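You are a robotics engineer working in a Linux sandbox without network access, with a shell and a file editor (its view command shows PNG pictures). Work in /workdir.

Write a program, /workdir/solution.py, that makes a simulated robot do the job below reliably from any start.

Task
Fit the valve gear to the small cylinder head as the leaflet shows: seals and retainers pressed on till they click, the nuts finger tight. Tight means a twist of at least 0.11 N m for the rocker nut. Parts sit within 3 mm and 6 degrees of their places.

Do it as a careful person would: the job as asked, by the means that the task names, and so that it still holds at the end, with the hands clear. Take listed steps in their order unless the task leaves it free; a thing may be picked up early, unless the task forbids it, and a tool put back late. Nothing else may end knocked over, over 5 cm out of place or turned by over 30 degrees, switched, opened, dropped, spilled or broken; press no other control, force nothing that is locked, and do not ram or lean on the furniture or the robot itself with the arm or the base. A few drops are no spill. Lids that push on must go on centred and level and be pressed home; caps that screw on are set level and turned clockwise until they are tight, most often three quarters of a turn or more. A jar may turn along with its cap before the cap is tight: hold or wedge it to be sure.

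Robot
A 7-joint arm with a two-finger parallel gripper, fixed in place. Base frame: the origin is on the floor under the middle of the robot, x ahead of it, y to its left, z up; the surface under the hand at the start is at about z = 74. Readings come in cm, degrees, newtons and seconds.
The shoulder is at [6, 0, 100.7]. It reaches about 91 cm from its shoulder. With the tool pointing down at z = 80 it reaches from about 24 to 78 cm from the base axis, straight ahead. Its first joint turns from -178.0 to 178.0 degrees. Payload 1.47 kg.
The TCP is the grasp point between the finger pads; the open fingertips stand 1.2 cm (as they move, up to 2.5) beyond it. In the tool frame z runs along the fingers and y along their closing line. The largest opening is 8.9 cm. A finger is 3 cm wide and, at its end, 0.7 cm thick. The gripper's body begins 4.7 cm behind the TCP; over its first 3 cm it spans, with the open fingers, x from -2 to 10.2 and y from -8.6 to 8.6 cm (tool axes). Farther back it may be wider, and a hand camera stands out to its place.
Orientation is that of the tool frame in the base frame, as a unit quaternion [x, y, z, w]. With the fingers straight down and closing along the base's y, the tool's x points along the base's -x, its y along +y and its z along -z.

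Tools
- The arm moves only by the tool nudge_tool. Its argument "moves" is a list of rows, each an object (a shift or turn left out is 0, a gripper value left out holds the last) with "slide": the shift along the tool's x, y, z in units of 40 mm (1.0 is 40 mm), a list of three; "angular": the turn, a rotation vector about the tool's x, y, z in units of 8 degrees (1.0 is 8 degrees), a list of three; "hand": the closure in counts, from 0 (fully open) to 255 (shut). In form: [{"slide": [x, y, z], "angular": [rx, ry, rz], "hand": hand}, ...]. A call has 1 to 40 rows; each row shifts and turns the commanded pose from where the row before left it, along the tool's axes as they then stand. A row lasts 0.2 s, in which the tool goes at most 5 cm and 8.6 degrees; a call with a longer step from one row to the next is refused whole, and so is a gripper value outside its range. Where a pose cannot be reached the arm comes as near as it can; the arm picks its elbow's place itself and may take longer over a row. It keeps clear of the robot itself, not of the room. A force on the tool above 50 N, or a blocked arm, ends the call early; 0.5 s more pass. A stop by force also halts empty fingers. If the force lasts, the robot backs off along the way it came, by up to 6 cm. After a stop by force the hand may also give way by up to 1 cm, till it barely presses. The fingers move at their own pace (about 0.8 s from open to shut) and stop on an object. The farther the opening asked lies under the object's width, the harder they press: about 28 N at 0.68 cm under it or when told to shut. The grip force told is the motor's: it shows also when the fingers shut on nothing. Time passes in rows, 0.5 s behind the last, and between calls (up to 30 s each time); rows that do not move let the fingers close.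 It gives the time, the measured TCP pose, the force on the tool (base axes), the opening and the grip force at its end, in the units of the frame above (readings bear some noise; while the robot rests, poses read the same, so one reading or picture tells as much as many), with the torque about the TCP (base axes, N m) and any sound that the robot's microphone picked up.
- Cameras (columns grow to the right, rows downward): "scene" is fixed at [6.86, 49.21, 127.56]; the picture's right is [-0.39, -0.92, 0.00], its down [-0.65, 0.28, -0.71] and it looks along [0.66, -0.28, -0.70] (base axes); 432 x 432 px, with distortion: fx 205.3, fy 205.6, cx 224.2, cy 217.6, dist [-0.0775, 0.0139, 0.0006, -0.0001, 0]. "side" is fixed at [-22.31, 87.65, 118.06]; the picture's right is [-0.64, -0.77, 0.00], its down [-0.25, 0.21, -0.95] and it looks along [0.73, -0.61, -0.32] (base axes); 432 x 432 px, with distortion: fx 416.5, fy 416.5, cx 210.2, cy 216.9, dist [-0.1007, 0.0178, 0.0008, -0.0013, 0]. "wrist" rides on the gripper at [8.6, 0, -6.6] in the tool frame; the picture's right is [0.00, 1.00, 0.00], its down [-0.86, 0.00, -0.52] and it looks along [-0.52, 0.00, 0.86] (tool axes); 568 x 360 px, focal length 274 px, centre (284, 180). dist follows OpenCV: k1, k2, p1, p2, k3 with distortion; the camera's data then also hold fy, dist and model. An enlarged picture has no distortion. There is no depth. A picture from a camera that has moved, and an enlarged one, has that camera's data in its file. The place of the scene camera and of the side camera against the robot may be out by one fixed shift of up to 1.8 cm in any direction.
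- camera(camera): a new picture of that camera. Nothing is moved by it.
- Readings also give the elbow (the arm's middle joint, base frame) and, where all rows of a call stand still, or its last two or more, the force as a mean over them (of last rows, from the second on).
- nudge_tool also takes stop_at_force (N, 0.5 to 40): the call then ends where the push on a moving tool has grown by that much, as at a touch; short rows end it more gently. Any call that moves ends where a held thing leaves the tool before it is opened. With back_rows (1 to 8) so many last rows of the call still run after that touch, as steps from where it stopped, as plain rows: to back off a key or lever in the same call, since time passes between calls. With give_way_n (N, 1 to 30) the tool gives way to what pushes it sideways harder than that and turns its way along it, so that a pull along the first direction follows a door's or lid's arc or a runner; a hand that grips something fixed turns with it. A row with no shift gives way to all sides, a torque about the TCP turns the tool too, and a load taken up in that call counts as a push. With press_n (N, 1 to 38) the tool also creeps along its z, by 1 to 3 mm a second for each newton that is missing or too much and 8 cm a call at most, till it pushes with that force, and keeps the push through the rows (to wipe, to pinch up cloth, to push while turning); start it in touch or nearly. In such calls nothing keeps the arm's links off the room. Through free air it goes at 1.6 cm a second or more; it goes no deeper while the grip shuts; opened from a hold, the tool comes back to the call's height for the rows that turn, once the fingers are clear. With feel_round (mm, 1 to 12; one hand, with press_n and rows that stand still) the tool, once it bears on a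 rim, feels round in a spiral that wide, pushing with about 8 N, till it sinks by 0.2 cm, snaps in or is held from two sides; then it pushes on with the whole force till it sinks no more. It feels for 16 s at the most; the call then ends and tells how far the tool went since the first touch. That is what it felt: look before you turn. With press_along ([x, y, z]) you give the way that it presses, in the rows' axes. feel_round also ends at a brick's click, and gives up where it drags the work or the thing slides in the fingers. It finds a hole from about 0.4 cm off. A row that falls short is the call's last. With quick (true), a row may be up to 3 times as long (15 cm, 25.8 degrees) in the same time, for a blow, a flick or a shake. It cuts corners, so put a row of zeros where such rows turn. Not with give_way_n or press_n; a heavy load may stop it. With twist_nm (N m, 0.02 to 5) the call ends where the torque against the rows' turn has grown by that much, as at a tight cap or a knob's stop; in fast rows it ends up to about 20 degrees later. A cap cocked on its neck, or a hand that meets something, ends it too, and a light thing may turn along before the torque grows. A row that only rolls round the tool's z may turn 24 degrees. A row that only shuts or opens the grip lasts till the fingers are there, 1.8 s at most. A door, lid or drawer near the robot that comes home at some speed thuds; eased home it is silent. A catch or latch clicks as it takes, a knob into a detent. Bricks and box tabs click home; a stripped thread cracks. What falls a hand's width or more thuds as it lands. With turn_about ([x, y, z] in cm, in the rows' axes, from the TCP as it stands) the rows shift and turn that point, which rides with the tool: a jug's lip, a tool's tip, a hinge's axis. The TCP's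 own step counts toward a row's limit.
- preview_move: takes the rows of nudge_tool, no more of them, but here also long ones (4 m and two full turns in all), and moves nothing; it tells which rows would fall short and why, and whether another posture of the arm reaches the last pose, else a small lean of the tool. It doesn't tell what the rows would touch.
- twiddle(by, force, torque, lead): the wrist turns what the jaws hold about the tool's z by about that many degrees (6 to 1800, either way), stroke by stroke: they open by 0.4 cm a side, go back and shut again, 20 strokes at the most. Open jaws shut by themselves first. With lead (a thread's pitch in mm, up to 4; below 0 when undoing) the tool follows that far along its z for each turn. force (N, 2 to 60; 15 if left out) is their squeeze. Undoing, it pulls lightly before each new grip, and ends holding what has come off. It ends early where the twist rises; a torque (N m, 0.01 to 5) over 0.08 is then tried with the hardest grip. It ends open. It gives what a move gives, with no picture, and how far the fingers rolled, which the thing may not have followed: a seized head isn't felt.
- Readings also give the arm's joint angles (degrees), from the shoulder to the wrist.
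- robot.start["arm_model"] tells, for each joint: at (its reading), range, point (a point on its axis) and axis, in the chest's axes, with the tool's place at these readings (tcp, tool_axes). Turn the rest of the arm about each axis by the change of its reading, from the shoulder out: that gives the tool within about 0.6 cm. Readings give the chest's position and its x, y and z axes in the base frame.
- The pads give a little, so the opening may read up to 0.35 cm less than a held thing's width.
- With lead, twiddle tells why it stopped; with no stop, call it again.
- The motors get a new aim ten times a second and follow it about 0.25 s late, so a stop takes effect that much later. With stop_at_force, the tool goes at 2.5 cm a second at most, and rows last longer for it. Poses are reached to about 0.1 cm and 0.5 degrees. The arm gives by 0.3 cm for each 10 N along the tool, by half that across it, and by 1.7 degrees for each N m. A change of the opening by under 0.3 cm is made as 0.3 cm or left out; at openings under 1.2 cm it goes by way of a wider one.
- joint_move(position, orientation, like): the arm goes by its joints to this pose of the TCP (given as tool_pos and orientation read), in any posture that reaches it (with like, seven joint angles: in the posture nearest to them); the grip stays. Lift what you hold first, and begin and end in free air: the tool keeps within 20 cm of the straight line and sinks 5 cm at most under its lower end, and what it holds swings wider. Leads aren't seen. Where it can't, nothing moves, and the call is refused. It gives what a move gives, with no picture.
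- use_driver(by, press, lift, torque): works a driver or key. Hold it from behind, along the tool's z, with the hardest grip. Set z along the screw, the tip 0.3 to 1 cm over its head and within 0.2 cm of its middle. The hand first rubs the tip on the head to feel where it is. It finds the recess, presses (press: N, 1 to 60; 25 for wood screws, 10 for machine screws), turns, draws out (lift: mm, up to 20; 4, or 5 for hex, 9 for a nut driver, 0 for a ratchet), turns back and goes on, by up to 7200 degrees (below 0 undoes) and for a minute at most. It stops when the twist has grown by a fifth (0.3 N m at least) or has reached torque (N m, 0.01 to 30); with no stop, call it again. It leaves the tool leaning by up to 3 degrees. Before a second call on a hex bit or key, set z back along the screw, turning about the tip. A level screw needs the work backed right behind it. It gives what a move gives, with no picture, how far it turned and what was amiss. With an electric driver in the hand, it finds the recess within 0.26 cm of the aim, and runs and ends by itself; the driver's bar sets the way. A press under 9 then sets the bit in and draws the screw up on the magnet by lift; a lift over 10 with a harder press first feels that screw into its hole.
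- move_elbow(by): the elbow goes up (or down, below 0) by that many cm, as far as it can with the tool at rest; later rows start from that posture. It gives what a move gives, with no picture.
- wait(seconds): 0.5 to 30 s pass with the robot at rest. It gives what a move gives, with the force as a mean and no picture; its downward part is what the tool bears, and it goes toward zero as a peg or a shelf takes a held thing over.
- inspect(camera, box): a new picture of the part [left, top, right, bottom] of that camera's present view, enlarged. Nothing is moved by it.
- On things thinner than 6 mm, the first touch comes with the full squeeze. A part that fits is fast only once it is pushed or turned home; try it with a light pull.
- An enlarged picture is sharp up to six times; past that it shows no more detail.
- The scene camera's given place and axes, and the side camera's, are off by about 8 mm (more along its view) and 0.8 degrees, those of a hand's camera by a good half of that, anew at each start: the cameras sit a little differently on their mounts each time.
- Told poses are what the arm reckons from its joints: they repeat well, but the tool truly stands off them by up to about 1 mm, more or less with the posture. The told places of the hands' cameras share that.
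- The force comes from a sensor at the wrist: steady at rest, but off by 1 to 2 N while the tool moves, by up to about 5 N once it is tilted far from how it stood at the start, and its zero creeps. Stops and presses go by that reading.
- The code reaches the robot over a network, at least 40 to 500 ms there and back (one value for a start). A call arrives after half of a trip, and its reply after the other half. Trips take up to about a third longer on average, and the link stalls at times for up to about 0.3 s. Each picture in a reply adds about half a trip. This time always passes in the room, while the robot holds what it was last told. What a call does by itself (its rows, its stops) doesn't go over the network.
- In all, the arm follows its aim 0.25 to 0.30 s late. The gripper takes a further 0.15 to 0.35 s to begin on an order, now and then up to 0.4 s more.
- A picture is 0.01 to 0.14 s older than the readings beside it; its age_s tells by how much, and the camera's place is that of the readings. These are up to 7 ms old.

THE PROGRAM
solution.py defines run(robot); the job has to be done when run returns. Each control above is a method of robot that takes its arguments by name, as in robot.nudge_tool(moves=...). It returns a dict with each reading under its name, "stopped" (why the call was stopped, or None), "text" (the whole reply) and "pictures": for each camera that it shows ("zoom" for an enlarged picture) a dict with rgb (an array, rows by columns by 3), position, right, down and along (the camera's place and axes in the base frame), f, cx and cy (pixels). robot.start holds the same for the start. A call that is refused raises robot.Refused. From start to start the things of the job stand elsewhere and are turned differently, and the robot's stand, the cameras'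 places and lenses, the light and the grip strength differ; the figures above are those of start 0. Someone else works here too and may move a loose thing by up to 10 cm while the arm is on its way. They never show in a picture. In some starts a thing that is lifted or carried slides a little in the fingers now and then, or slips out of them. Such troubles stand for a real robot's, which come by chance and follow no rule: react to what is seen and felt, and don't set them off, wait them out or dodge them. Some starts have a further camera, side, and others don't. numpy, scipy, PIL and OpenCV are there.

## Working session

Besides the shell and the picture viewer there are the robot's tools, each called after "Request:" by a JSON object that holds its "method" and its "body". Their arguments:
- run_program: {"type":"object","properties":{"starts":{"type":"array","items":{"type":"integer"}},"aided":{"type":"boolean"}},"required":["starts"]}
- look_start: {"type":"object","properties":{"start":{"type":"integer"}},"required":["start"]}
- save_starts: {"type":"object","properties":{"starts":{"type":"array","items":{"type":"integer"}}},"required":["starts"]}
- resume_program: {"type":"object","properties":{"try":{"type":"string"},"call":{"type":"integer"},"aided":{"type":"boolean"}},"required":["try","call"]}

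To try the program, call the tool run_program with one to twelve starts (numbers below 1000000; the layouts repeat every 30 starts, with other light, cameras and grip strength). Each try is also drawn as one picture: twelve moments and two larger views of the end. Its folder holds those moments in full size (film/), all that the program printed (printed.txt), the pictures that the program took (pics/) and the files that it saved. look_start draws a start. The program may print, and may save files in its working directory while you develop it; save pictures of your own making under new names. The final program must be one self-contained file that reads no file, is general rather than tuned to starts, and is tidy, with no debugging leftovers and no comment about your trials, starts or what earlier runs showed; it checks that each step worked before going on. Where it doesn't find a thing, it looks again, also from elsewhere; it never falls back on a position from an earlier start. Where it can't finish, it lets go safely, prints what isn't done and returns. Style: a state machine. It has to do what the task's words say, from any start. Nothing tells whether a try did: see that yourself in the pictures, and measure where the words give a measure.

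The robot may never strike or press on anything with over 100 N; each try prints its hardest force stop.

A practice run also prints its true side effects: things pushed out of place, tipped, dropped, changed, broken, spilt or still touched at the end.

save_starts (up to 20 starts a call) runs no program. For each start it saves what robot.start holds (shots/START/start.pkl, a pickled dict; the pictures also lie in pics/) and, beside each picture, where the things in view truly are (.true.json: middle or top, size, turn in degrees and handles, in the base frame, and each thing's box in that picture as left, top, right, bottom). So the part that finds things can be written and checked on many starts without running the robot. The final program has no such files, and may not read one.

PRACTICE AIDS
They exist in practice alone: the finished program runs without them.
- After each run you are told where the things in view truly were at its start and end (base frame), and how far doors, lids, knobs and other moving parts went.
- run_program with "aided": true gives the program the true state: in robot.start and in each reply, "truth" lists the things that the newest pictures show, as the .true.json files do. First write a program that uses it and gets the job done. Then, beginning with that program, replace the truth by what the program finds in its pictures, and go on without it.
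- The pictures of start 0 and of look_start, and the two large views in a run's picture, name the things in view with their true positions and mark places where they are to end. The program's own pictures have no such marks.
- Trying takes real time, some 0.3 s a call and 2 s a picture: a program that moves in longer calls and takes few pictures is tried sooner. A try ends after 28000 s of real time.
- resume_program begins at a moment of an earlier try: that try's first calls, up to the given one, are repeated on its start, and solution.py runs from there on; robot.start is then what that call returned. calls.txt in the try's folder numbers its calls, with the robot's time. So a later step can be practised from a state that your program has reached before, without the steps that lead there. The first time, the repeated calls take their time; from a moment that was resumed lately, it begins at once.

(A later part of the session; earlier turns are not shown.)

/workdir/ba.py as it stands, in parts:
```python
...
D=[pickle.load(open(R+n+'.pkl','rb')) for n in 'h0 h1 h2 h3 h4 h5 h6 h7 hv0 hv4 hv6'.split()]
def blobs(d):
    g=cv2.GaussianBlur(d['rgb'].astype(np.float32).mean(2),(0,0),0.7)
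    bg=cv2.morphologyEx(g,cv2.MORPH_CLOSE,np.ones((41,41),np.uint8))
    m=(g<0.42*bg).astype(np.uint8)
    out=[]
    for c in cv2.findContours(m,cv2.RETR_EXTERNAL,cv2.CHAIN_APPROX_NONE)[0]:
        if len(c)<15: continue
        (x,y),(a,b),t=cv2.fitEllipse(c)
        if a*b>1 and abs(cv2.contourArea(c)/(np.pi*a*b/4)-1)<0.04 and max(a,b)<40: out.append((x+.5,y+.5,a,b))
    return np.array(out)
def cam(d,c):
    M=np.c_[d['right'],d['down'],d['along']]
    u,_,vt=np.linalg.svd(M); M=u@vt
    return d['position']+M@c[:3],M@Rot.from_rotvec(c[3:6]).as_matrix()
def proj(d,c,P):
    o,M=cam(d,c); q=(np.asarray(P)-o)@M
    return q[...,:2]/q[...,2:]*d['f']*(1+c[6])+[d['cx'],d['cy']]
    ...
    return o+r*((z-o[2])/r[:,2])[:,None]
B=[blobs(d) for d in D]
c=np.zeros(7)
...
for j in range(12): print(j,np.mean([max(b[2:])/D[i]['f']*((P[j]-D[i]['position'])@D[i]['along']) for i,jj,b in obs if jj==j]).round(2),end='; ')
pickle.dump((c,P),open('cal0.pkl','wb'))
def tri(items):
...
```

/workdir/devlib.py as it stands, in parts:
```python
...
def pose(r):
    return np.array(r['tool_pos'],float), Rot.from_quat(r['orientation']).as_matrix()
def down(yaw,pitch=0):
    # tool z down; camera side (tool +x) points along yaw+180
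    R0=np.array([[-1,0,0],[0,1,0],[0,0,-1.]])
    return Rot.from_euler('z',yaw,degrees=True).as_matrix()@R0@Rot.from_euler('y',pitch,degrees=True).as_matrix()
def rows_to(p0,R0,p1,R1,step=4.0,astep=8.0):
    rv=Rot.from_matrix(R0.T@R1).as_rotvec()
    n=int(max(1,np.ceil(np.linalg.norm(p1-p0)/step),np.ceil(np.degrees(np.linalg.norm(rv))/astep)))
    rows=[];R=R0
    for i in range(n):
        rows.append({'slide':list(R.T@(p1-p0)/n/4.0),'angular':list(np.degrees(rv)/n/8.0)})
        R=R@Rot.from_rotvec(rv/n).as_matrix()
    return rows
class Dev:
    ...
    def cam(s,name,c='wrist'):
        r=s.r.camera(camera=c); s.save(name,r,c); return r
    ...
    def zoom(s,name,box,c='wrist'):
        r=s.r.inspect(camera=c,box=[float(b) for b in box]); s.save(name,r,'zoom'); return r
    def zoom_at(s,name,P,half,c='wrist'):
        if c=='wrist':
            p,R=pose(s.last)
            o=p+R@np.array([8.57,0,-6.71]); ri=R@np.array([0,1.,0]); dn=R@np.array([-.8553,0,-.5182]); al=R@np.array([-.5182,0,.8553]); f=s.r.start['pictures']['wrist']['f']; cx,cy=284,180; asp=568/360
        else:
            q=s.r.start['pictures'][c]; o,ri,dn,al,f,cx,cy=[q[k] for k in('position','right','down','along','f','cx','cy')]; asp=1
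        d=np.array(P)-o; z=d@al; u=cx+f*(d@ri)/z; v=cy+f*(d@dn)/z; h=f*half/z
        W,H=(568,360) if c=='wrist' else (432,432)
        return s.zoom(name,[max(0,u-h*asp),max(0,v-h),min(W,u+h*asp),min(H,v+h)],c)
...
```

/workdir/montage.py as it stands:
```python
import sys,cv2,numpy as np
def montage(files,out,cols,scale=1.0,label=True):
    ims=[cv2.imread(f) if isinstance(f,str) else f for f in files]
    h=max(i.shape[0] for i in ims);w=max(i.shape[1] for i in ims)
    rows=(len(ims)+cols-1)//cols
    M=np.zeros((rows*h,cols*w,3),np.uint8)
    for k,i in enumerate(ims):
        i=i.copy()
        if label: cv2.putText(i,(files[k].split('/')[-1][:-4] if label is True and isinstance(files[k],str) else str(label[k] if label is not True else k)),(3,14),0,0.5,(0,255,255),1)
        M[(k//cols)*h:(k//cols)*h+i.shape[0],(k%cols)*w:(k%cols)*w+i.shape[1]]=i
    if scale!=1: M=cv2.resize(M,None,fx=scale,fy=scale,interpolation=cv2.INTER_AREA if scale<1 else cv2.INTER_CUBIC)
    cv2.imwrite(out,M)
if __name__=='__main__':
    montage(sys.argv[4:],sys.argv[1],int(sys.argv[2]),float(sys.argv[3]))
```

```bash
cd /workdir; cat > ba2.py <<'E'
import pickle,cv2,numpy as np,sys
from scipy.spatial.transform import Rotation as Rot
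from scipy.optimize import least_squares
src=open('ba.py').read(); exec(src[src.index('def blobs'):src.index('B=[blobs')].replace('max(a,b)<40','max(a,b)<60').replace('len(c)<15','len(c)<12').replace('<0.04','<0.08'))
c0,P0=pickle.load(open('cal0.pkl','rb'))
for R in ('runs/009_start0/','runs/009_start30/'):
  D=[pickle.load(open(R+f'g{i}.pkl','rb')) for i in range(12)]
  B=[blobs(d) for d in D]
  print([tuple(d['position']) for d in D[:4]])
  for mode in (0,1,2):
    c=c0.copy();P=P0.copy(); ex=np.zeros(3)
    def pj(d,c,P,ex):
        q=proj(d,c,P); n=(q-[d['cx'],d['cy']])/d['f']
        return q+n*(n**2).sum(-1,keepdims=True)*ex[0]*d['f']+ex[1:]*d['f']/274.4
    for tol in (14,8,4,3):
        obs=[]
        for i,(d,b) in enumerate(zip(D,B)):
            if not len(b): continue
            q=pj(d,c,P,ex)
            for j in range(12):
                e=np.linalg.norm(b[:,:2]-q[j],axis=1)
                if e.min()<tol: obs.append((i,j,b[e.argmin()]))
        ctr=P0[[0,2,7,11]].mean(0)
        def un(x):
            cc=np.r_[x[:6],x[10] if mode else 0]
            PP=Rot.from_rotvec([0,0,x[9]]).apply(P0-ctr)+ctr+x[6:9]
            return cc,PP,x[11:14]*(mode==2)
        def res(x):
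            cc,PP,ex=un(x)
            return np.concatenate([pj(D[i],cc,PP[j],ex)-b[:2] for i,j,b in obs])
        s=least_squares(res,np.r_[c[:6],np.zeros(8)],loss='soft_l1'); c,P,ex=un(s.x)
    print(mode,len(obs),np.sqrt((s.fun**2).mean()).round(3),c[:3].round(3),np.degrees(c[3:6]).round(2),s.x[6:].round(4))
    if mode==0:
      for i in range(len(D)):
        e=np.array([s.fun[2*k:2*k+2] for k,o in enumerate(obs) if o[0]==i])
        if len(e): print('   ',i,len(e),e.mean(0).round(2),e.std(0).round(2))
      pickle.dump((c,P),open(R+'cal.pkl','wb'))
E
python3 ba2.py
```

```text
[(np.float64(46.86), np.float64(23.0), np.float64(102.52)), (np.float64(46.85), np.float64(23.0), np.float64(102.53)), (np.float64(46.85), np.float64(23.0), np.float64(102.53)), (np.float64(46.85), np.float64(23.0), np.float64(102.53))]
0 86 0.37 [-0.156  4.746 -8.006] [-0.5  -0.34  0.15] [-6.9300e-02 -2.7800e-02  9.4267e+00 -1.1000e-03  0.0000e+00  0.0000e+00
  0.0000e+00  0.0000e+00]
    0 8 [0.16 0.22] [0.17 0.18]
    1 8 [0.16 0.28] [0.15 0.12]
    2 8 [0.22 0.34] [0.14 0.11]
    4 8 [-0.5  -0.46] [0.27 0.18]
    5 6 [-0.09 -0.76] [0.15 0.13]
    6 8 [ 0.16 -0.5 ] [0.16 0.21]
    7 7 [-0.25 -0.15] [0.11 0.13]
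    8 11 [-0.08  0.01] [0.12 0.16]
    9 9 [0.03 0.06] [0.37 0.18]
    10 5 [0.08 0.14] [0.48 0.3 ]
    11 8 [0.14 0.67] [0.14 0.13]
1 86 0.369 [-0.156  4.795 -8.11 ] [-0.48 -0.34  0.15] [-6.9100e-02 -2.7900e-02  9.5031e+00 -1.1000e-03  1.9000e-03  0.0000e+00
  0.0000e+00  0.0000e+00]
2 86 0.333 [-0.181  5.092 -8.641] [ 0.16 -0.5   0.17] [-6.73000e-02 -2.81000e-02  1.02723e+01 -1.90000e-03 -5.00000e-04
 -3.10000e-03 -1.10240e+00 -4.36170e+00]
[(np.float64(46.75), np.float64(23.02), np.float64(102.42)), (np.float64(46.75), np.float64(23.01), np.float64(102.43)), (np.float64(46.7), np.float64(22.99), np.float64(102.47)), (np.float64(46.7), np.float64(22.99), np.float64(102.47))]
0 90 0.435 [ 0.091 -3.576  5.005] [ 0.28 -0.15 -0.13] [-2.1740e-01 -1.6430e-01 -7.4291e+00 -4.0000e-04  0.0000e+00  0.0000e+00
  0.0000e+00  0.0000e+00]
    0 8 [0.34 0.89] [0.17 0.19]
    1 8 [ 0.18 -0.11] [0.14 0.15]
    2 8 [0.35 0.39] [0.06 0.11]
    4 8 [-0.12 -0.37] [0.23 0.22]
    5 5 [-0.08 -0.79] [0.26 0.13]
    6 9 [ 0.25 -0.2 ] [0.12 0.1 ]
    7 10 [-0.86 -0.  ] [0.28 0.17]
    8 11 [ 0.07 -0.35] [0.18 0.17]
    9 10 [-0.08  0.02] [0.23 0.15]
    10 5 [-0.18 -0.09] [0.39 0.28]
    11 8 [-0.07  0.67] [0.11 0.15]
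1 90 0.435 [ 0.091 -3.566  4.977] [ 0.29 -0.15 -0.13] [-2.1730e-01 -1.6430e-01 -7.4167e+00 -4.0000e-04  8.0000e-04  0.0000e+00
  0.0000e+00  0.0000e+00]
2 90 0.415 [ 0.102 -4.044  5.806] [ 0.66 -0.13 -0.09] [-2.1540e-01 -1.6620e-01 -8.1646e+00 -1.0000e-03 -3.9000e-03 -7.4000e-03
  2.7630e-01 -2.8533e+00]
```

```bash
cd /workdir
cat >> devlib.py <<'E'
class Dev2(Dev):
    def __init__(s,robot):
        Dev.__init__(s,robot); s.aim=pose(robot.start)
    def show(s,tag):
        r=s.last; p,R=pose(r)
        extra={k:v for k,v in r.items() if k not in ('text','time','tool_pos','orientation','ft_force','wrist_torque','width','gripper_force','joint angles','elbow',"joints allow a turn about the tool's z of",'chest position','chest axes','truth','pictures') and v is not None}
        print(f"{tag:10s} t{r['time']} p{r['tool_pos']} F{r['ft_force']} T{r['wrist_torque']} w{r['width']} g{r['gripper_force']}",extra)
    def jm(s,p,R):
        p=np.array(p,float); az=np.degrees(np.arctan2(p[1],p[0]-6)); yaw=np.degrees(np.arctan2(-R[0,1],R[1,1])); j7=(az-yaw)%360-180
        s.last=s.r.joint_move(position=list(p),orientation=list(Rot.from_matrix(R).as_quat()),like=[az,0,0,90,0,90,j7]); s.aim=(p,R); s.show('jm')
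    def to(s,p,R=None,step=4.0,astep=8.0,tag='to',**k):
        p0,R0=s.aim; p=np.array(p,float)
        if R is None: R=R0
        s.last=s.r.nudge_tool(moves=rows_to(p0,R0,p,R,step,astep),**k)
        s.aim=(p,R) if not s.last['stopped'] and 'press_n' not in k else pose(s.last)
        s.show(tag); return s.last
    def dz(s,dz,**k): return s.to(s.aim[0]+[0,0,dz],**k)
    def still(s,n,tag='still',**k):
        s.last=s.r.nudge_tool(moves=[{'slide':[0,0,0]}]*n,**k); s.aim=pose(s.last); s.show(tag)
    def w(s,w):
        s.last=s.r.nudge_tool(moves=[{'hand':float(np.clip(255*(1-w/8.88),0,255))}]); s.show('w%.1f'%w)
    def tr(s,name,near):
        T=s.r.camera(camera='scene').get('truth') or []
        T=[t for t in T if name in t['name']]
        if T:
            t=min(T,key=lambda t:np.linalg.norm(np.array(t['centre'])-near)); print('   TRUTH',t['name'],t['centre'],t['yaw'],t['tilt'],t['foot_top_z'])
E
cat > exp.py <<'E'
def run(robot):
    d=Dev2(robot)
    H=np.array([50.13,20.03,80.71]); S=H+[-2.64,8.82,0]; U=H+[1.17,8.82,0]
    def pick(P,tipz,w,R,name):
        d.jm([P[0],P[1],92],R); d.w(w)
        d.to([P[0],P[1],tipz+2.5]); d.w(0); d.dz(15)
        d.zoom(name+'_hand',[200,180,368,290])
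    R=down(0)
    pick([31.7,51.6],74.15,3.5,R,'seal')
    d.jm(S+[0,0,12],R); d.to(S+[0,0,5.85+0.15+2.5+.5]); d.cam('seal_hover')
    d.to(S+[0,0,2.5],step=0.5,stop_at_force=4,tag='slide'); d.tr('seal',S)
    for i in range(8): d.dz(-0.15,tag='push')
    d.tr('seal',S); d.zoom_at('seal_in',S+[0,0,2],3,'side')
    d.w(3); d.to(S+[0,0,12]); d.tr('seal',S); d.zoom_at('seal_done',S+[0,0,2],3,'side')
    pick([34.4,30.5],76.0,4.5,down(0),'spring')
    d.jm(S+[0,0,14],R); d.to(S+[0,0,4],step=0.5,stop_at_force=4,tag='slide'); d.tr('spring',S)
    d.w(4); d.to(S+[0,0,12]); d.tr('spring',S); d.zoom_at('spring_done',S+[0,0,3],4,'side')
    pick([45.0,45.3],75.5,4.5,down(0),'ret')
    d.jm(S+[0,0,12],R); d.to(S+[0,0,5],step=0.3,stop_at_force=4,tag='slide'); d.tr('retainer',S)
    for i in range(8): d.dz(-0.15,tag='push')
    d.tr('retainer',S); d.zoom_at('ret_in',S+[0,0,4],4,'side')
    d.w(4); d.to(S+[0,0,12]); d.tr('retainer',S); d.zoom_at('ret_done',S+[0,0,3],4,'side')
    P=np.array([37.5,11.8])+0.72*np.array([np.cos(np.radians(82)),np.sin(np.radians(82))])
    pick(P,74.3,4.5,down(82),'rock')
    d.jm(U+[0,0,12],R); d.cam('rock_hover'); d.to(U+[0,0,7],step=0.3,stop_at_force=4,tag='slide'); d.tr('arm',U)
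    d.w(4); d.to(U+[0,0,13]); d.tr('arm',U); d.zoom_at('rock_done',U+[0,0,5],5,'side')
E
cat devlib.py exp.py > solution.py
```

```text
(no output)
```

Request:
{"method": "run_program", "body": {"starts": [0], "aided": true}}

```text
start 0: the program ran to its end; ended at 108 s after 75 calls; force stops 0; side effects: none; picture: runs/010_start0/film.png
truly, at the start (base frame, cm): checking spring middle [45.9, 65.3, 76.2], turned 179.0 degrees; rocker arm middle [40.7, -17.3, 75.6], turned -63.0 degrees; checking spring middle [59.3, 45.5, 76.2], turned 45.0 degrees; rocker arm middle [59.6, -6.0, 74.8], turned 48.0 degrees; checking spring middle [34.4, 30.5, 76.2], turned 127.0 degrees; rocker arm middle [37.5, 11.8, 74.8], turned -8.0 degrees; checking spring middle [40.4, 31.5, 76.2], turned 177.0 degrees; rocker arm middle [37.9, -8.7, 75.6], turned 17.0 degrees; stem seal middle [31.7, 51.6, 74.7], turned -170.0 degrees; spring retainer middle [45.0, 56.1, 75.8], turned -90.0 degrees; rocker nut middle [47.1, -24.1, 74.8], turned -164.0 degrees; stem seal middle [60.6, 60.9, 74.7], turned -39.0 degrees; spring retainer middle [45.0, 50.7, 75.8], turned -90.0 degrees; rocker nut middle [67.9, -19.4, 74.8], turned 107.0 degrees; stem seal middle [62.4, 35.9, 74.7], turned 154.0 degrees; spring retainer middle [45.0, 45.3, 75.8], turned -90.0 degrees
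truly, at the end (base frame, cm): checking spring middle [45.9, 65.3, 76.2], turned 179.0 degrees; rocker arm middle [40.7, -17.3, 75.6], turned -63.0 degrees; checking spring middle [59.3, 45.5, 76.2], turned 45.0 degrees; rocker arm middle [59.6, -6.0, 74.8], turned 48.0 degrees; checking spring middle [47.4, 28.7, 82.8], turned 131.0 degrees; rocker arm middle [50.6, 28.7, 86.6], turned -90.0 degrees; checking spring middle [40.4, 31.5, 76.2], turned 177.0 degrees; rocker arm middle [37.9, -8.7, 75.6], turned 17.0 degrees; stem seal middle [47.4, 28.7, 82.4], turned 174.0 degrees; spring retainer middle [45.0, 56.1, 75.8], turned -90.0 degrees; rocker nut middle [47.1, -24.1, 74.8], turned -164.0 degrees; stem seal middle [60.6, 60.9, 74.7], turned -39.0 degrees; spring retainer middle [45.0, 50.7, 75.8], turned -90.0 degrees; rocker nut middle [67.9, -19.4, 74.8], turned 107.0 degrees; stem seal middle [62.4, 35.9, 74.7], turned 154.0 degrees; spring retainer middle [47.4, 28.7, 85.3], turned -88.0 degrees
87.3]
push       t68.7 p[47.49, 28.81, 89.0] F[-0.7, -0.4, 2.1] T[-0.06, 0.06, 0.0] w2.68 g27.9 {}
push       t69.8 p[47.48, 28.8, 88.97] F[-1.9, -1.3, 6.1] T[-0.1, 0.11, -0.01] w2.68 g28.5 {}
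push       t70.9 p[47.47, 28.79, 88.97] F[-2.7, -2.0, 8.0] T[-0.08, 0.12, 0.01] w2.68 g27.7 {}
push       t71.9 p[47.48, 28.79, 88.94] F[-3.0, -2.1, 9.3] T[-0.12, 0.15, -0.01] w2.68 g28.0 {}
push       t73.0 p[47.54, 28.82, 88.84] F[-2.9, -2.2, 10.3] T[-0.13, 0.14, -0.01] w2.72 g28.2 {}
push       t74.1 p[47.45, 28.73, 88.25] F[-2.6, -3.3, 5.8] T[-0.1, 0.05, -0.01] w2.72 g27.7 {}
push       t75.2 p[47.45, 28.72, 88.24] F[-3.8, -3.5, 8.2] T[-0.09, 0.07, -0.01] w2.72 g27.9 {}
push       t76.3 p[47.45, 28.73, 88.24] F[-4.6, -4.0, 10.1] T[-0.11, 0.09, -0.01] w2.72 g27.5 {}
   TRUTH spring retainer [47.4, 28.7, 86.1] -90.0 8 [85.4, 86.8]
w4.0       t79.6 p[47.44, 28.72, 88.22] F[0.1, 0.3, 0.3] T[-0.03, 0.02, -0.01] w3.96 g0.0 {'mean force': [0.11, 0.15, 0.4]}
to         t80.9 p[47.44, 28.88, 92.74] F[0.0, 0.1, -0.2] T[-0.01, 0.01, -0.01] w3.96 g0.0 {}
   TRUTH spring retainer [47.4, 28.7, 85.3] -88.0 0 [84.8, 85.7]
jm         t87.6 p[37.59, 12.5, 92.01] F[0.2, 0.2, 0.0] T[-0.03, 0.05, 0.0] w3.96 g0.0 {}
w4.5       t89.1 p[37.6, 12.51, 92.01] F[0.2, 0.2, -0.1] T[-0.03, 0.04, -0.01] w4.48 g0.0 {'mean force': [0.23, 0.24, -0.05]}
to         t91.0 p[37.63, 12.52, 76.8] F[0.2, 0.0, 0.0] T[-0.01, 0.01, -0.01] w4.48 g0.0 {}
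w0.0       t92.7 p[37.62, 12.53, 76.8] F[0.1, 0.0, 0.0] T[-0.01, 0.02, -0.01] w2.16 g28.3 {'mean force': [0.03, 0.09, 0.02]}
to         t94.6 p[37.53, 12.55, 91.81] F[-0.2, 0.2, -0.2] T[-0.04, -0.01, -0.01] w2.16 g27.7 {}
jm         t100.9 p[51.32, 28.85, 92.75] F[0.0, 0.1, -0.2] T[-0.02, 0.01, 0.0] w2.16 g28.0 {}
slide      t103.9 p[51.3, 28.77, 90.91] F[-0.3, -0.2, -0.3] T[-0.05, -0.01, -0.01] w2.16 g27.2 {'stopped': "stopped in row 9: the force on the tool changed by as much as was asked; the commanded pose now lies on the row's line, as far along as the tool got", 'stopped in row 9': "the force on the tool changed by as much as was asked; the commanded pose now lies on the row's line, as far along as the tool got"}
   TRUTH rocker arm [50.6, 28.8, 88.9] -90.0 0 [88.1, 89.7]
w4.0       t105.9 p[51.31, 28.81, 90.95] F[-0.2, 0.2, -0.1] T[-0.03, -0.01, -0.01] w3.96 g0.1 {'mean force': [-0.17, 0.17, -0.17]}
to         t107.0 p[51.21, 28.91, 93.65] F[0.0, 0.1, -0.2] T[-0.04, 0.02, -0.01] w3.96 g0.0 {}
   TRUTH rocker arm [50.6, 28.7, 86.6] -90.0 0 [85.8, 87.4]
```

```bash
cd /workdir; R=runs/010_start0; cut -c1-150 $R/printed.txt | head -48; python3 montage.py v/a.png 4 0.8 $R/{seal_hand,spring_hand,ret_hand,rock_hand,seal_hover,rock_hover,seal_in,seal_done,spring_done,ret_in,ret_done,rock_done}.png
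```

```text
jm         t1.9 p[31.72, 51.65, 92.01] F[0.2, -0.2, -0.5] T[0.03, 0.02, 0.0] w8.88 g0.1 {}
w3.5       t4.0 p[31.64, 51.59, 91.98] F[-0.1, 0.2, -0.1] T[-0.04, -0.01, 0.0] w3.52 g0.0 {'mean force': [-0.06, 0.24, -0.07]}
to         t6.6 p[31.68, 51.61, 76.73] F[0.0, 0.1, -0.2] T[-0.04, -0.01, -0.01] w3.52 g0.1 {}
w0.0       t9.2 p[31.67, 51.6, 76.66] F[-0.3, -0.2, 0.5] T[-0.03, 0.0, -0.01] w1.52 g28.6 {'mean force': [-0.1, 0.13, -0.15]}
to         t11.0 p[31.69, 51.53, 91.61] F[0.3, 0.0, -0.5] T[0.01, 0.05, 0.0] w1.52 g27.5 {}
jm         t13.5 p[47.46, 28.82, 92.77] F[0.1, -0.1, -0.1] T[0.01, 0.02, -0.01] w1.52 g27.8 {}
to         t14.6 p[47.55, 28.89, 89.69] F[-0.3, 0.2, -0.1] T[-0.03, -0.03, 0.0] w1.52 g28.1 {}
slide      t16.9 p[47.53, 28.81, 88.06] F[0.0, -0.9, -0.2] T[-0.01, -0.03, 0.01] w1.52 g27.9 {'stopped': "stopped in row 5: the force on the tool chan
   TRUTH stem seal [47.4, 28.8, 86.1] -168.0 1 [85.4, 86.8]
push       t18.5 p[47.54, 28.85, 88.1] F[-0.3, -0.7, 1.8] T[-0.03, -0.01, 0.0] w1.52 g27.8 {}
push       t19.6 p[47.53, 28.81, 88.04] F[0.6, -1.6, 3.2] T[-0.05, -0.03, 0.01] w1.52 g28.2 {}
push       t20.7 p[47.56, 28.76, 87.98] F[-0.7, -4.4, 5.0] T[-0.09, 0.01, 0.0] w1.52 g27.9 {}
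push       t21.8 p[47.53, 28.76, 87.59] F[0.9, -2.4, 1.8] T[-0.04, -0.02, 0.0] w1.52 g27.7 {}
push       t22.9 p[47.53, 28.74, 87.4] F[1.2, -2.4, 1.7] T[-0.04, -0.02, 0.0] w1.52 g28.0 {}
push       t24.0 p[47.52, 28.74, 87.34] F[0.8, -2.6, 2.0] T[-0.05, -0.03, 0.0] w1.52 g27.9 {}
push       t25.1 p[47.54, 28.73, 87.16] F[0.8, -2.5, 1.6] T[-0.06, -0.04, 0.0] w1.52 g28.0 {}
push       t26.3 p[47.56, 28.76, 87.0] F[0.7, -2.5, 1.8] T[-0.09, -0.02, 0.0] w1.52 g27.7 {}
   TRUTH stem seal [47.4, 28.7, 85.0] -168.0 1 [84.3, 85.7]
w3.0       t28.9 p[47.48, 28.89, 86.98] F[0.0, 0.3, 0.0] T[-0.04, -0.01, 0.0] w3.04 g0.2 {'mean force': [0.19, -0.34, 0.22]}
to         t30.1 p[47.41, 28.83, 92.74] F[0.1, 0.1, -0.6] T[-0.01, 0.01, -0.01] w3.04 g0.0 {}
   TRUTH stem seal [47.4, 28.7, 82.4] 174.0 0 [81.7, 83.1]
jm         t33.2 p[34.4, 30.51, 91.96] F[-0.1, -0.1, -0.1] T[0.03, 0.0, 0.0] w3.04 g0.1 {}
w4.5       t34.7 p[34.42, 30.52, 91.95] F[0.0, 0.0, 0.0] T[0.0, 0.01, 0.0] w4.52 g0.0 {'mean force': [0.0, -0.17, -0.03]}
to         t36.4 p[34.4, 30.49, 78.42] F[-0.2, 0.2, -0.3] T[-0.03, -0.01, 0.01] w4.52 g0.1 {}
w0.0       t38.8 p[34.38, 30.49, 78.44] F[-0.1, 0.2, 0.0] T[-0.03, 0.01, 0.0] w2.56 g27.5 {'mean force': [-0.04, 0.16, -0.03]}
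to         t40.5 p[34.33, 30.49, 93.37] F[-0.5, 0.2, -0.5] T[-0.04, -0.06, 0.01] w2.56 g27.7 {}
jm         t43.0 p[47.56, 28.81, 94.69] F[0.0, 0.2, -0.5] T[-0.04, 0.01, 0.0] w2.56 g28.0 {}
slide      t48.1 p[47.47, 28.78, 85.14] F[-0.9, -1.8, -1.0] T[-0.09, 0.03, 0.0] w2.56 g27.9 {'stopped': "stopped in row 20: the force on the tool chan
   TRUTH checking spring [47.4, 28.8, 82.9] 127.0 0 [80.7, 85.1]
w4.0       t50.0 p[47.51, 28.86, 85.26] F[-0.1, 0.1, -0.1] T[-0.02, -0.01, -0.01] w3.96 g0.0 {'mean force': [-0.39, -0.66, -0.32]}
to         t51.3 p[47.51, 28.91, 92.83] F[0.1, 0.1, 0.1] T[-0.02, 0.02, -0.02] w3.96 g0.0 {}
   TRUTH checking spring [47.4, 28.7, 82.8] 131.0 0 [80.6, 85.0]
jm         t54.1 p[45.0, 45.31, 91.99] F[-0.3, 0.3, -0.1] T[-0.04, -0.02, -0.01] w3.96 g0.1 {}
w4.5       t55.5 p[44.99, 45.32, 92.01] F[0.0, 0.1, -0.2] T[-0.01, 0.02, 0.0] w4.48 g0.1 {'mean force': [-0.05, 0.1, -0.24]}
to         t57.3 p[44.98, 45.25, 77.97] F[0.0, 0.1, -0.3] T[-0.02, -0.01, 0.0] w4.48 g0.0 {}
w0.0       t58.8 p[44.98, 45.26, 77.97] F[0.0, 0.2, -0.2] T[-0.03, 0.01, 0.0] w2.68 g28.1 {'mean force': [0.0, 0.1, -0.14]}
to         t60.6 p[44.97, 45.32, 93.02] F[0.0, 0.2, -0.2] T[-0.02, 0.02, -0.01] w2.68 g28.1 {}
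jm         t63.2 p[47.42, 28.84, 92.67] F[-0.1, 0.2, -0.3] T[-0.03, 0.0, 0.0] w2.68 g27.7 {}
slide      t67.1 p[47.47, 28.8, 88.97] F[-0.1, 0.0, -0.1] T[-0.04, 0.05, 0.0] w2.68 g28.2 {'stopped': "stopped in row 15: the force on the tool change
   TRUTH spring retainer [47.5, 28.8, 86.8] -90.0 1 [86.3, 87.3]
push       t68.7 p[47.49, 28.81, 89.0] F[-0.7, -0.4, 2.1] T[-0.06, 0.06, 0.0] w2.68 g27.9 {}
push       t69.8 p[47.48, 28.8, 88.97] F[-1.9, -1.3, 6.1] T[-0.1, 0.11, -0.01] w2.68 g28.5 {}
push       t70.9 p[47.47, 28.79, 88.97] F[-2.7, -2.0, 8.0] T[-0.08, 0.12, 0.01] w2.68 g27.7 {}
push       t71.9 p[47.48, 28.79, 88.94] F[-3.0, -2.1, 9.3] T[-0.12, 0.15, -0.01] w2.68 g28.0 {}
push       t73.0 p[47.54, 28.82, 88.84] F[-2.9, -2.2, 10.3] T[-0.13, 0.14, -0.01] w2.72 g28.2 {}
push       t74.1 p[47.45, 28.73, 88.25] F[-2.6, -3.3, 5.8] T[-0.1, 0.05, -0.01] w2.72 g27.7 {}
push       t75.2 p[47.45, 28.72, 88.24] F[-3.8, -3.5, 8.2] T[-0.09, 0.07, -0.01] w2.72 g27.9 {}
push       t76.3 p[47.45, 28.73, 88.24] F[-4.6, -4.0, 10.1] T[-0.11, 0.09, -0.01] w2.72 g27.5 {}
```

View /workdir/v/a.png

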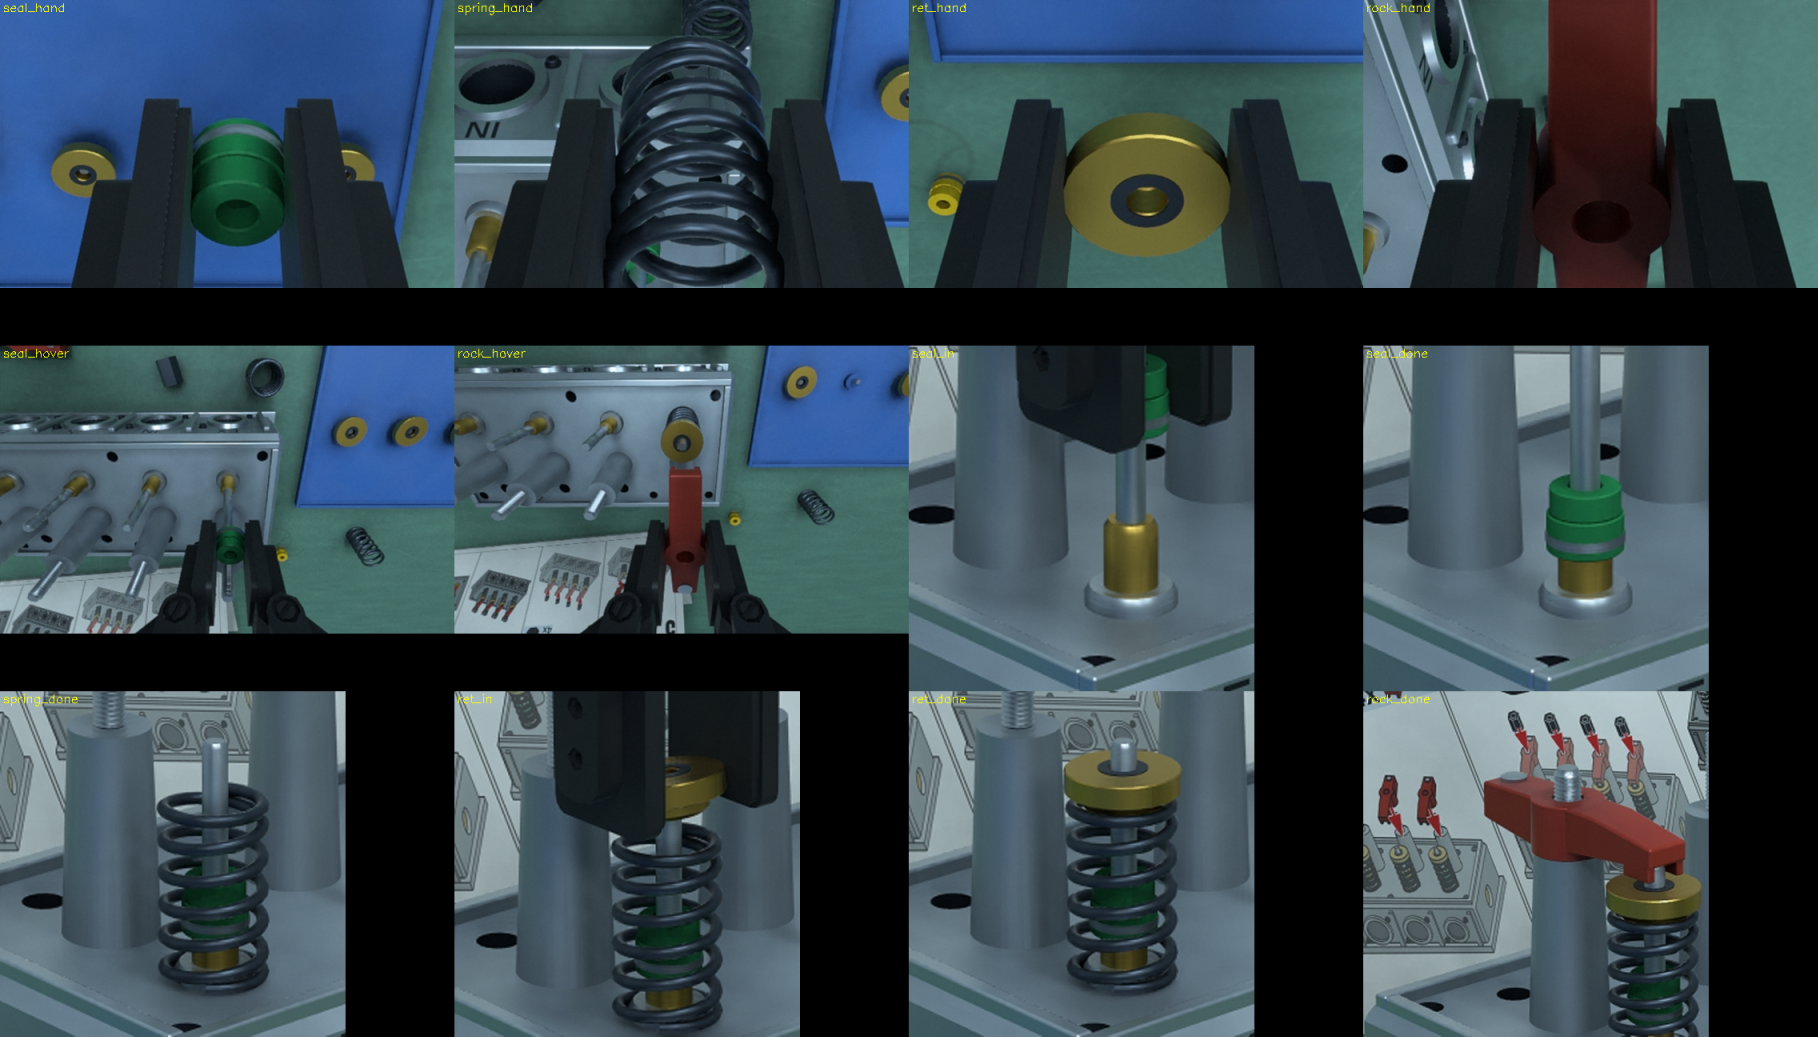

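```bash
cd /workdir; sed -n '20,26p;58,63p' runs/010_start0/calls.txt; python3 - <<'E'
import re
s=open('devlib.py').read()
s=s.replace("'truth','pictures') and v is not None}","'truth','pictures') and v is not None and not k.startswith('stopped in')}\n        if extra.get('stopped'): extra['stopped']=extra['stopped'][:getattr(s,'L',60)]")
open('devlib.py','w').write(s)
E
cat > exp.py <<'E'
def run(robot):
    d=Dev2(robot)
    H=np.array([50.06,19.90,80.71]); S=H+[-2.64,8.82,0]; U=H+[1.17,8.82,0]
    R=down(0)
    def pick(P,tipz,w,R,name):
        d.jm([P[0],P[1],92],R); d.w(w)
        d.to([P[0],P[1],tipz+2.5]); d.w(0); d.dz(15)
    d.jm(S+[0,0,12],R)
    d.w(0.85); d.to(S+[0,0,2.4+2.5+0.3],stop_at_force=5)
    for i in range(9): d.dz(-0.15,tag='push')
    print(d.last['text'])
    d.tr('seal',S); d.w(1.6); d.to(S+[0,0,12]); d.tr('seal',S); d.zoom_at('seal_done',S+[0,0,2],3,'side')
    pick([34.4,30.5],76.0,4.5,down(0),'spring')
    d.jm(S+[0,0,14],R); d.to(S+[0,0,4],step=0.5,stop_at_force=4,tag='slide')
    d.w(4); d.to(S+[0,0,12]); d.tr('spring',S)
    pick([45.0,45.3],75.5,4.5,down(0),'ret')
    d.jm(S+[0,0,12],R); d.to(S+[0,0,7],step=0.3,stop_at_force=6,tag='slide'); d.tr('retainer',S)
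    d.w(4); d.dz(2); d.w(1.2); d.to(S+[0,0,5+2.5+.3],stop_at_force=5); d.tr('retainer',S)
    for i in range(9): d.dz(-0.15,tag='push')
    d.tr('retainer',S); d.to(S+[0,0,12]); d.tr('retainer',S); d.tr('spring',S); d.zoom_at('ret_done',S+[0,0,3],4,'side')
    P=np.array([37.5,11.8])+0.72*np.array([np.cos(np.radians(82)),np.sin(np.radians(82))])
    pick(P,74.3,4.5,down(82),'rock')
    d.jm(U+[0,0,12],R); d.to(U+[0,0,7],step=0.3,stop_at_force=6,tag='slide'); d.tr('arm',U)
    d.w(4); d.to(U+[0,0,13]); d.tr('arm',U)
E
cat devlib.py exp.py > solution.py
```

```text
20 26.7 s camera
21 27.2 s inspect
22 28.9 s nudge_tool
23 30.1 s nudge_tool
24 30.4 s camera
25 31.0 s inspect
26 33.2 s joint_move
58 79.6 s nudge_tool
59 80.9 s nudge_tool
60 81.3 s camera
61 81.7 s inspect
62 87.6 s joint_move
63 89.1 s nudge_tool
```

Request:
{"method": "resume_program", "body": {"try": "010_start0", "call": 23, "aided": true}}

```text
start 0: the program crashed; ended at 52 s after 16 calls; force stops 0; side effects: none; picture: runs/011_start0/film.png
truly, at the start (base frame, cm): checking spring middle [45.9, 65.3, 76.2], turned 179.0 degrees; rocker arm middle [40.7, -17.3, 75.6], turned -63.0 degrees; checking spring middle [59.3, 45.5, 76.2], turned 45.0 degrees; rocker arm middle [59.6, -6.0, 74.8], turned 48.0 degrees; checking spring middle [34.4, 30.5, 76.2], turned 127.0 degrees; rocker arm middle [37.5, 11.8, 74.8], turned -8.0 degrees; checking spring middle [40.4, 31.5, 76.2], turned 177.0 degrees; rocker arm middle [37.9, -8.7, 75.6], turned 17.0 degrees; stem seal middle [31.7, 51.6, 74.7], turned -170.0 degrees; spring retainer middle [45.0, 56.1, 75.8], turned -90.0 degrees; rocker nut middle [47.1, -24.1, 74.8], turned -164.0 degrees; stem seal middle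 [60.6, 60.9, 74.7], turned -39.0 degrees; spring retainer middle [45.0, 50.7, 75.8], turned -90.0 degrees; rocker nut middle [67.9, -19.4, 74.8], turned 107.0 degrees; stem seal middle [62.4, 35.9, 74.7], turned 154.0 degrees; spring retainer middle [45.0, 45.3, 75.8], turned -90.0 degrees
truly, at the end (base frame, cm): checking spring middle [45.9, 65.3, 76.2], turned 179.0 degrees; rocker arm middle [40.7, -17.3, 75.6], turned -63.0 degrees; checking spring middle [59.3, 45.5, 76.2], turned 45.0 degrees; rocker arm middle [59.6, -6.0, 74.8], turned 48.0 degrees; checking spring middle [34.4, 30.5, 76.2], turned 127.0 degrees; rocker arm middle [37.5, 11.8, 74.8], turned -8.0 degrees; checking spring middle [40.4, 31.5, 76.2], turned 177.0 degrees; rocker arm middle [37.9, -8.7, 75.6], turned 17.0 degrees; stem seal middle [47.4, 28.7, 82.4], turned 174.0 degrees; spring retainer middle [45.0, 56.1, 75.8], turned -90.0 degrees; rocker nut middle [47.1, -24.1, 74.8], turned -164.0 degrees; stem seal middle [60.6, 60.9, 74.7], turned -39.0 degrees; spring retainer middle [45.0, 50.7, 75.8], turned -90.0 degrees; rocker nut middle [67.9, -19.4, 74.8], turned 107.0 degrees; stem seal middle [62.4, 35.9, 74.7], turned 154.0 degrees; spring retainer middle [45.0, 45.3, 75.8], turned -90.0 degrees
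3, -0.2] T[-0.04, -0.01, 0.0] w0.88 g0.1 {'mean force': [-0.01, 0.23, -0.21]}
to         t36.5 p[47.34, 28.72, 85.91] F[0.0, 0.1, 0.1] T[-0.03, 0.0, -0.01] w0.88 g0.1 {}
push       t37.5 p[47.48, 28.7, 85.84] F[0.0, 0.1, -0.1] T[-0.02, 0.02, 0.0] w0.88 g0.0 {}
push       t38.6 p[47.44, 28.69, 85.59] F[0.0, 0.3, 0.0] T[-0.04, 0.0, 0.01] w0.88 g0.0 {}
push       t39.7 p[47.46, 28.7, 85.58] F[0.0, 0.1, 1.6] T[-0.02, 0.01, 0.01] w0.88 g0.1 {}
push       t40.8 p[47.47, 28.71, 85.57] F[-1.6, -0.8, 6.0] T[-0.06, 0.02, 0.01] w0.88 g0.1 {}
push       t41.9 p[47.47, 28.73, 85.56] F[-2.6, -1.6, 8.1] T[-0.08, 0.06, 0.0] w0.88 g0.1 {}
push       t43.0 p[47.49, 28.75, 85.57] F[-3.5, -2.2, 9.9] T[-0.11, 0.08, 0.0] w0.88 g0.0 {}
push       t44.1 p[47.49, 28.76, 85.56] F[-5.1, -3.4, 13.8] T[-0.12, 0.13, 0.0] w0.92 g1.0 {}
push       t45.2 p[47.48, 28.76, 85.55] F[-4.9, -2.8, 15.2] T[-0.1, 0.13, 0.0] w0.92 g0.3 {}
push       t46.2 p[47.48, 28.77, 85.54] F[-6.1, -3.6, 18.6] T[-0.13, 0.16, -0.01] w0.92 g1.8 {}
time: 46.2
tool_pos: [47.48, 28.77, 85.54]
orientation: [-0.002, 1.0, -0.002, 0.001]
ft_force: [-6.1, -3.6, 18.6]
wrist_torque: [-0.13, 0.16, -0.01]
width: 0.92
gripper_force: 1.8
joint angles: [6.7, 16.7, 29.6, 117.8, -11.3, 48.1, -137.4]
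elbow: [18.4, 4.12, 127.39]
joints allow a turn about the tool's z of: [330.0, -70.0]
chest position: [-0.05, -0.01, 100.7]
chest axes: [[1.0, 0.0, 0.0004], [0.0, 1.0, 0.0003], [-0.0004, -0.0003, 1.0]]
   TRUTH stem seal [47.4, 28.7, 82.4] 174.0 0 [81.7, 83.1]
w1.6       t49.5 p[47.47, 28.75, 85.58] F[-0.2, 0.0, -0.1] T[0.0, -0.01, -0.01] w1.56 g0.0 {'mean force': [-0.07, 0.06, 0.15]}
to         t51.0 p[47.34, 28.7, 92.72] F[-0.2, 0.2, 0.2] T[-0.03, -0.03, 0.0] w1.56 g0.1 {}
   TRUTH stem seal [47.4, 28.7, 82.4] 174.0 0 [81.7, 83.1]
Traceback (most recent call last):
  File "solution.py", line 95, in run
    d.tr('seal',S); d.w(1.6); d.to(S+[0,0,12]); d.tr('seal',S); d.zoom_at('seal_done',S+[0,0,2],3,'side')
                                                                ~~~~~~~~~^^^^^^^^^^^^^^^^^^^^^^^^^^^^^^^^
  File "solution.py", line 47, in zoom_at
    q=s.r.start['pictures'][c]; o,ri,dn,al,f,cx,cy=[q[k] for k in('position','right','down','along','f','cx','cy')]; asp=1
      ~~~~~~~~~~~~~~~~~~~~~^^^
KeyError: 'side'
```

```bash
cd /workdir; R=$(ls -d runs/* | tail -1); echo $R; cut -c1-200 $R/printed.txt | head -40
```

```text
runs/011_start0
jm         t31.2 p[47.39, 28.72, 92.76] F[0.0, 0.2, -0.2] T[-0.04, 0.0, 0.0] w3.04 g0.0 {}
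w0.8       t32.9 p[47.39, 28.73, 92.75] F[-0.1, 0.3, -0.2] T[-0.04, -0.01, 0.0] w0.88 g0.1 {'mean force': [-0.01, 0.23, -0.21]}
to         t36.5 p[47.34, 28.72, 85.91] F[0.0, 0.1, 0.1] T[-0.03, 0.0, -0.01] w0.88 g0.1 {}
push       t37.5 p[47.48, 28.7, 85.84] F[0.0, 0.1, -0.1] T[-0.02, 0.02, 0.0] w0.88 g0.0 {}
push       t38.6 p[47.44, 28.69, 85.59] F[0.0, 0.3, 0.0] T[-0.04, 0.0, 0.01] w0.88 g0.0 {}
push       t39.7 p[47.46, 28.7, 85.58] F[0.0, 0.1, 1.6] T[-0.02, 0.01, 0.01] w0.88 g0.1 {}
push       t40.8 p[47.47, 28.71, 85.57] F[-1.6, -0.8, 6.0] T[-0.06, 0.02, 0.01] w0.88 g0.1 {}
push       t41.9 p[47.47, 28.73, 85.56] F[-2.6, -1.6, 8.1] T[-0.08, 0.06, 0.0] w0.88 g0.1 {}
push       t43.0 p[47.49, 28.75, 85.57] F[-3.5, -2.2, 9.9] T[-0.11, 0.08, 0.0] w0.88 g0.0 {}
push       t44.1 p[47.49, 28.76, 85.56] F[-5.1, -3.4, 13.8] T[-0.12, 0.13, 0.0] w0.92 g1.0 {}
push       t45.2 p[47.48, 28.76, 85.55] F[-4.9, -2.8, 15.2] T[-0.1, 0.13, 0.0] w0.92 g0.3 {}
push       t46.2 p[47.48, 28.77, 85.54] F[-6.1, -3.6, 18.6] T[-0.13, 0.16, -0.01] w0.92 g1.8 {}
time: 46.2
tool_pos: [47.48, 28.77, 85.54]
orientation: [-0.002, 1.0, -0.002, 0.001]
ft_force: [-6.1, -3.6, 18.6]
wrist_torque: [-0.13, 0.16, -0.01]
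width: 0.92
gripper_force: 1.8
joint angles: [6.7, 16.7, 29.6, 117.8, -11.3, 48.1, -137.4]
elbow: [18.4, 4.12, 127.39]
joints allow a turn about the tool's z of: [330.0, -70.0]
chest position: [-0.05, -0.01, 100.7]
chest axes: [[1.0, 0.0, 0.0004], [0.0, 1.0, 0.0003], [-0.0004, -0.0003, 1.0]]
   TRUTH stem seal [47.4, 28.7, 82.4] 174.0 0 [81.7, 83.1]
w1.6       t49.5 p[47.47, 28.75, 85.58] F[-0.2, 0.0, -0.1] T[0.0, -0.01, -0.01] w1.56 g0.0 {'mean force': [-0.07, 0.06, 0.15]}
to         t51.0 p[47.34, 28.7, 92.72] F[-0.2, 0.2, 0.2] T[-0.03, -0.03, 0.0] w1.56 g0.1 {}
   TRUTH stem seal [47.4, 28.7, 82.4] 174.0 0 [81.7, 83.1]
Traceback (most recent call last):
  File "solution.py", line 95, in run
    d.tr('seal',S); d.w(1.6); d.to(S+[0,0,12]); d.tr('seal',S); d.zoom_at('seal_done',S+[0,0,2],3,'side')
                                                                ~~~~~~~~~^^^^^^^^^^^^^^^^^^^^^^^^^^^^^^^^
  File "solution.py", line 47, in zoom_at
    q=s.r.start['pictures'][c]; o,ri,dn,al,f,cx,cy=[q[k] for k in('position','right','down','along','f','cx','cy')]; asp=1
      ~~~~~~~~~~~~~~~~~~~~~^^^
KeyError: 'side'
```

```bash
cd /workdir; python3 - <<'E'
s=open('devlib.py').read()
s=s.replace("        if c=='wrist':\n            p,R=pose(s.last)","        if not hasattr(s,'pics'): s.pics={k:s.r.start['pictures'].get(k) for k in ('wrist','side','scene')}\n        if s.pics[c] is None: s.pics[c]=s.r.camera(camera=c)['pictures'][c]\n        if c=='wrist':\n            p,R=pose(s.last)")
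s=s.replace("f=s.r.start['pictures']['wrist']['f']","f=274.4").replace("q=s.r.start['pictures'][c];","q=s.pics[c];")
open('devlib.py','w').write(s)
s=open('exp.py').read()
s=s.replace("""    for i in range(9): d.dz(-0.15,tag='push')
    print(d.last['text'])
""","""    d.dz(-1,stop_at_force=3)
    for f in (10,20,25,30,35): d.still(8,tag='press%d'%f,press_n=f)
""").replace("""    for i in range(9): d.dz(-0.15,tag='push')
""","""    d.dz(-1,stop_at_force=3)
    for f in (10,20,25,30,35): d.still(8,tag='press%d'%f,press_n=f)
""")
open('exp.py','w').write(s)
E
cat devlib.py exp.py > solution.py
```

```text
(no output)
```

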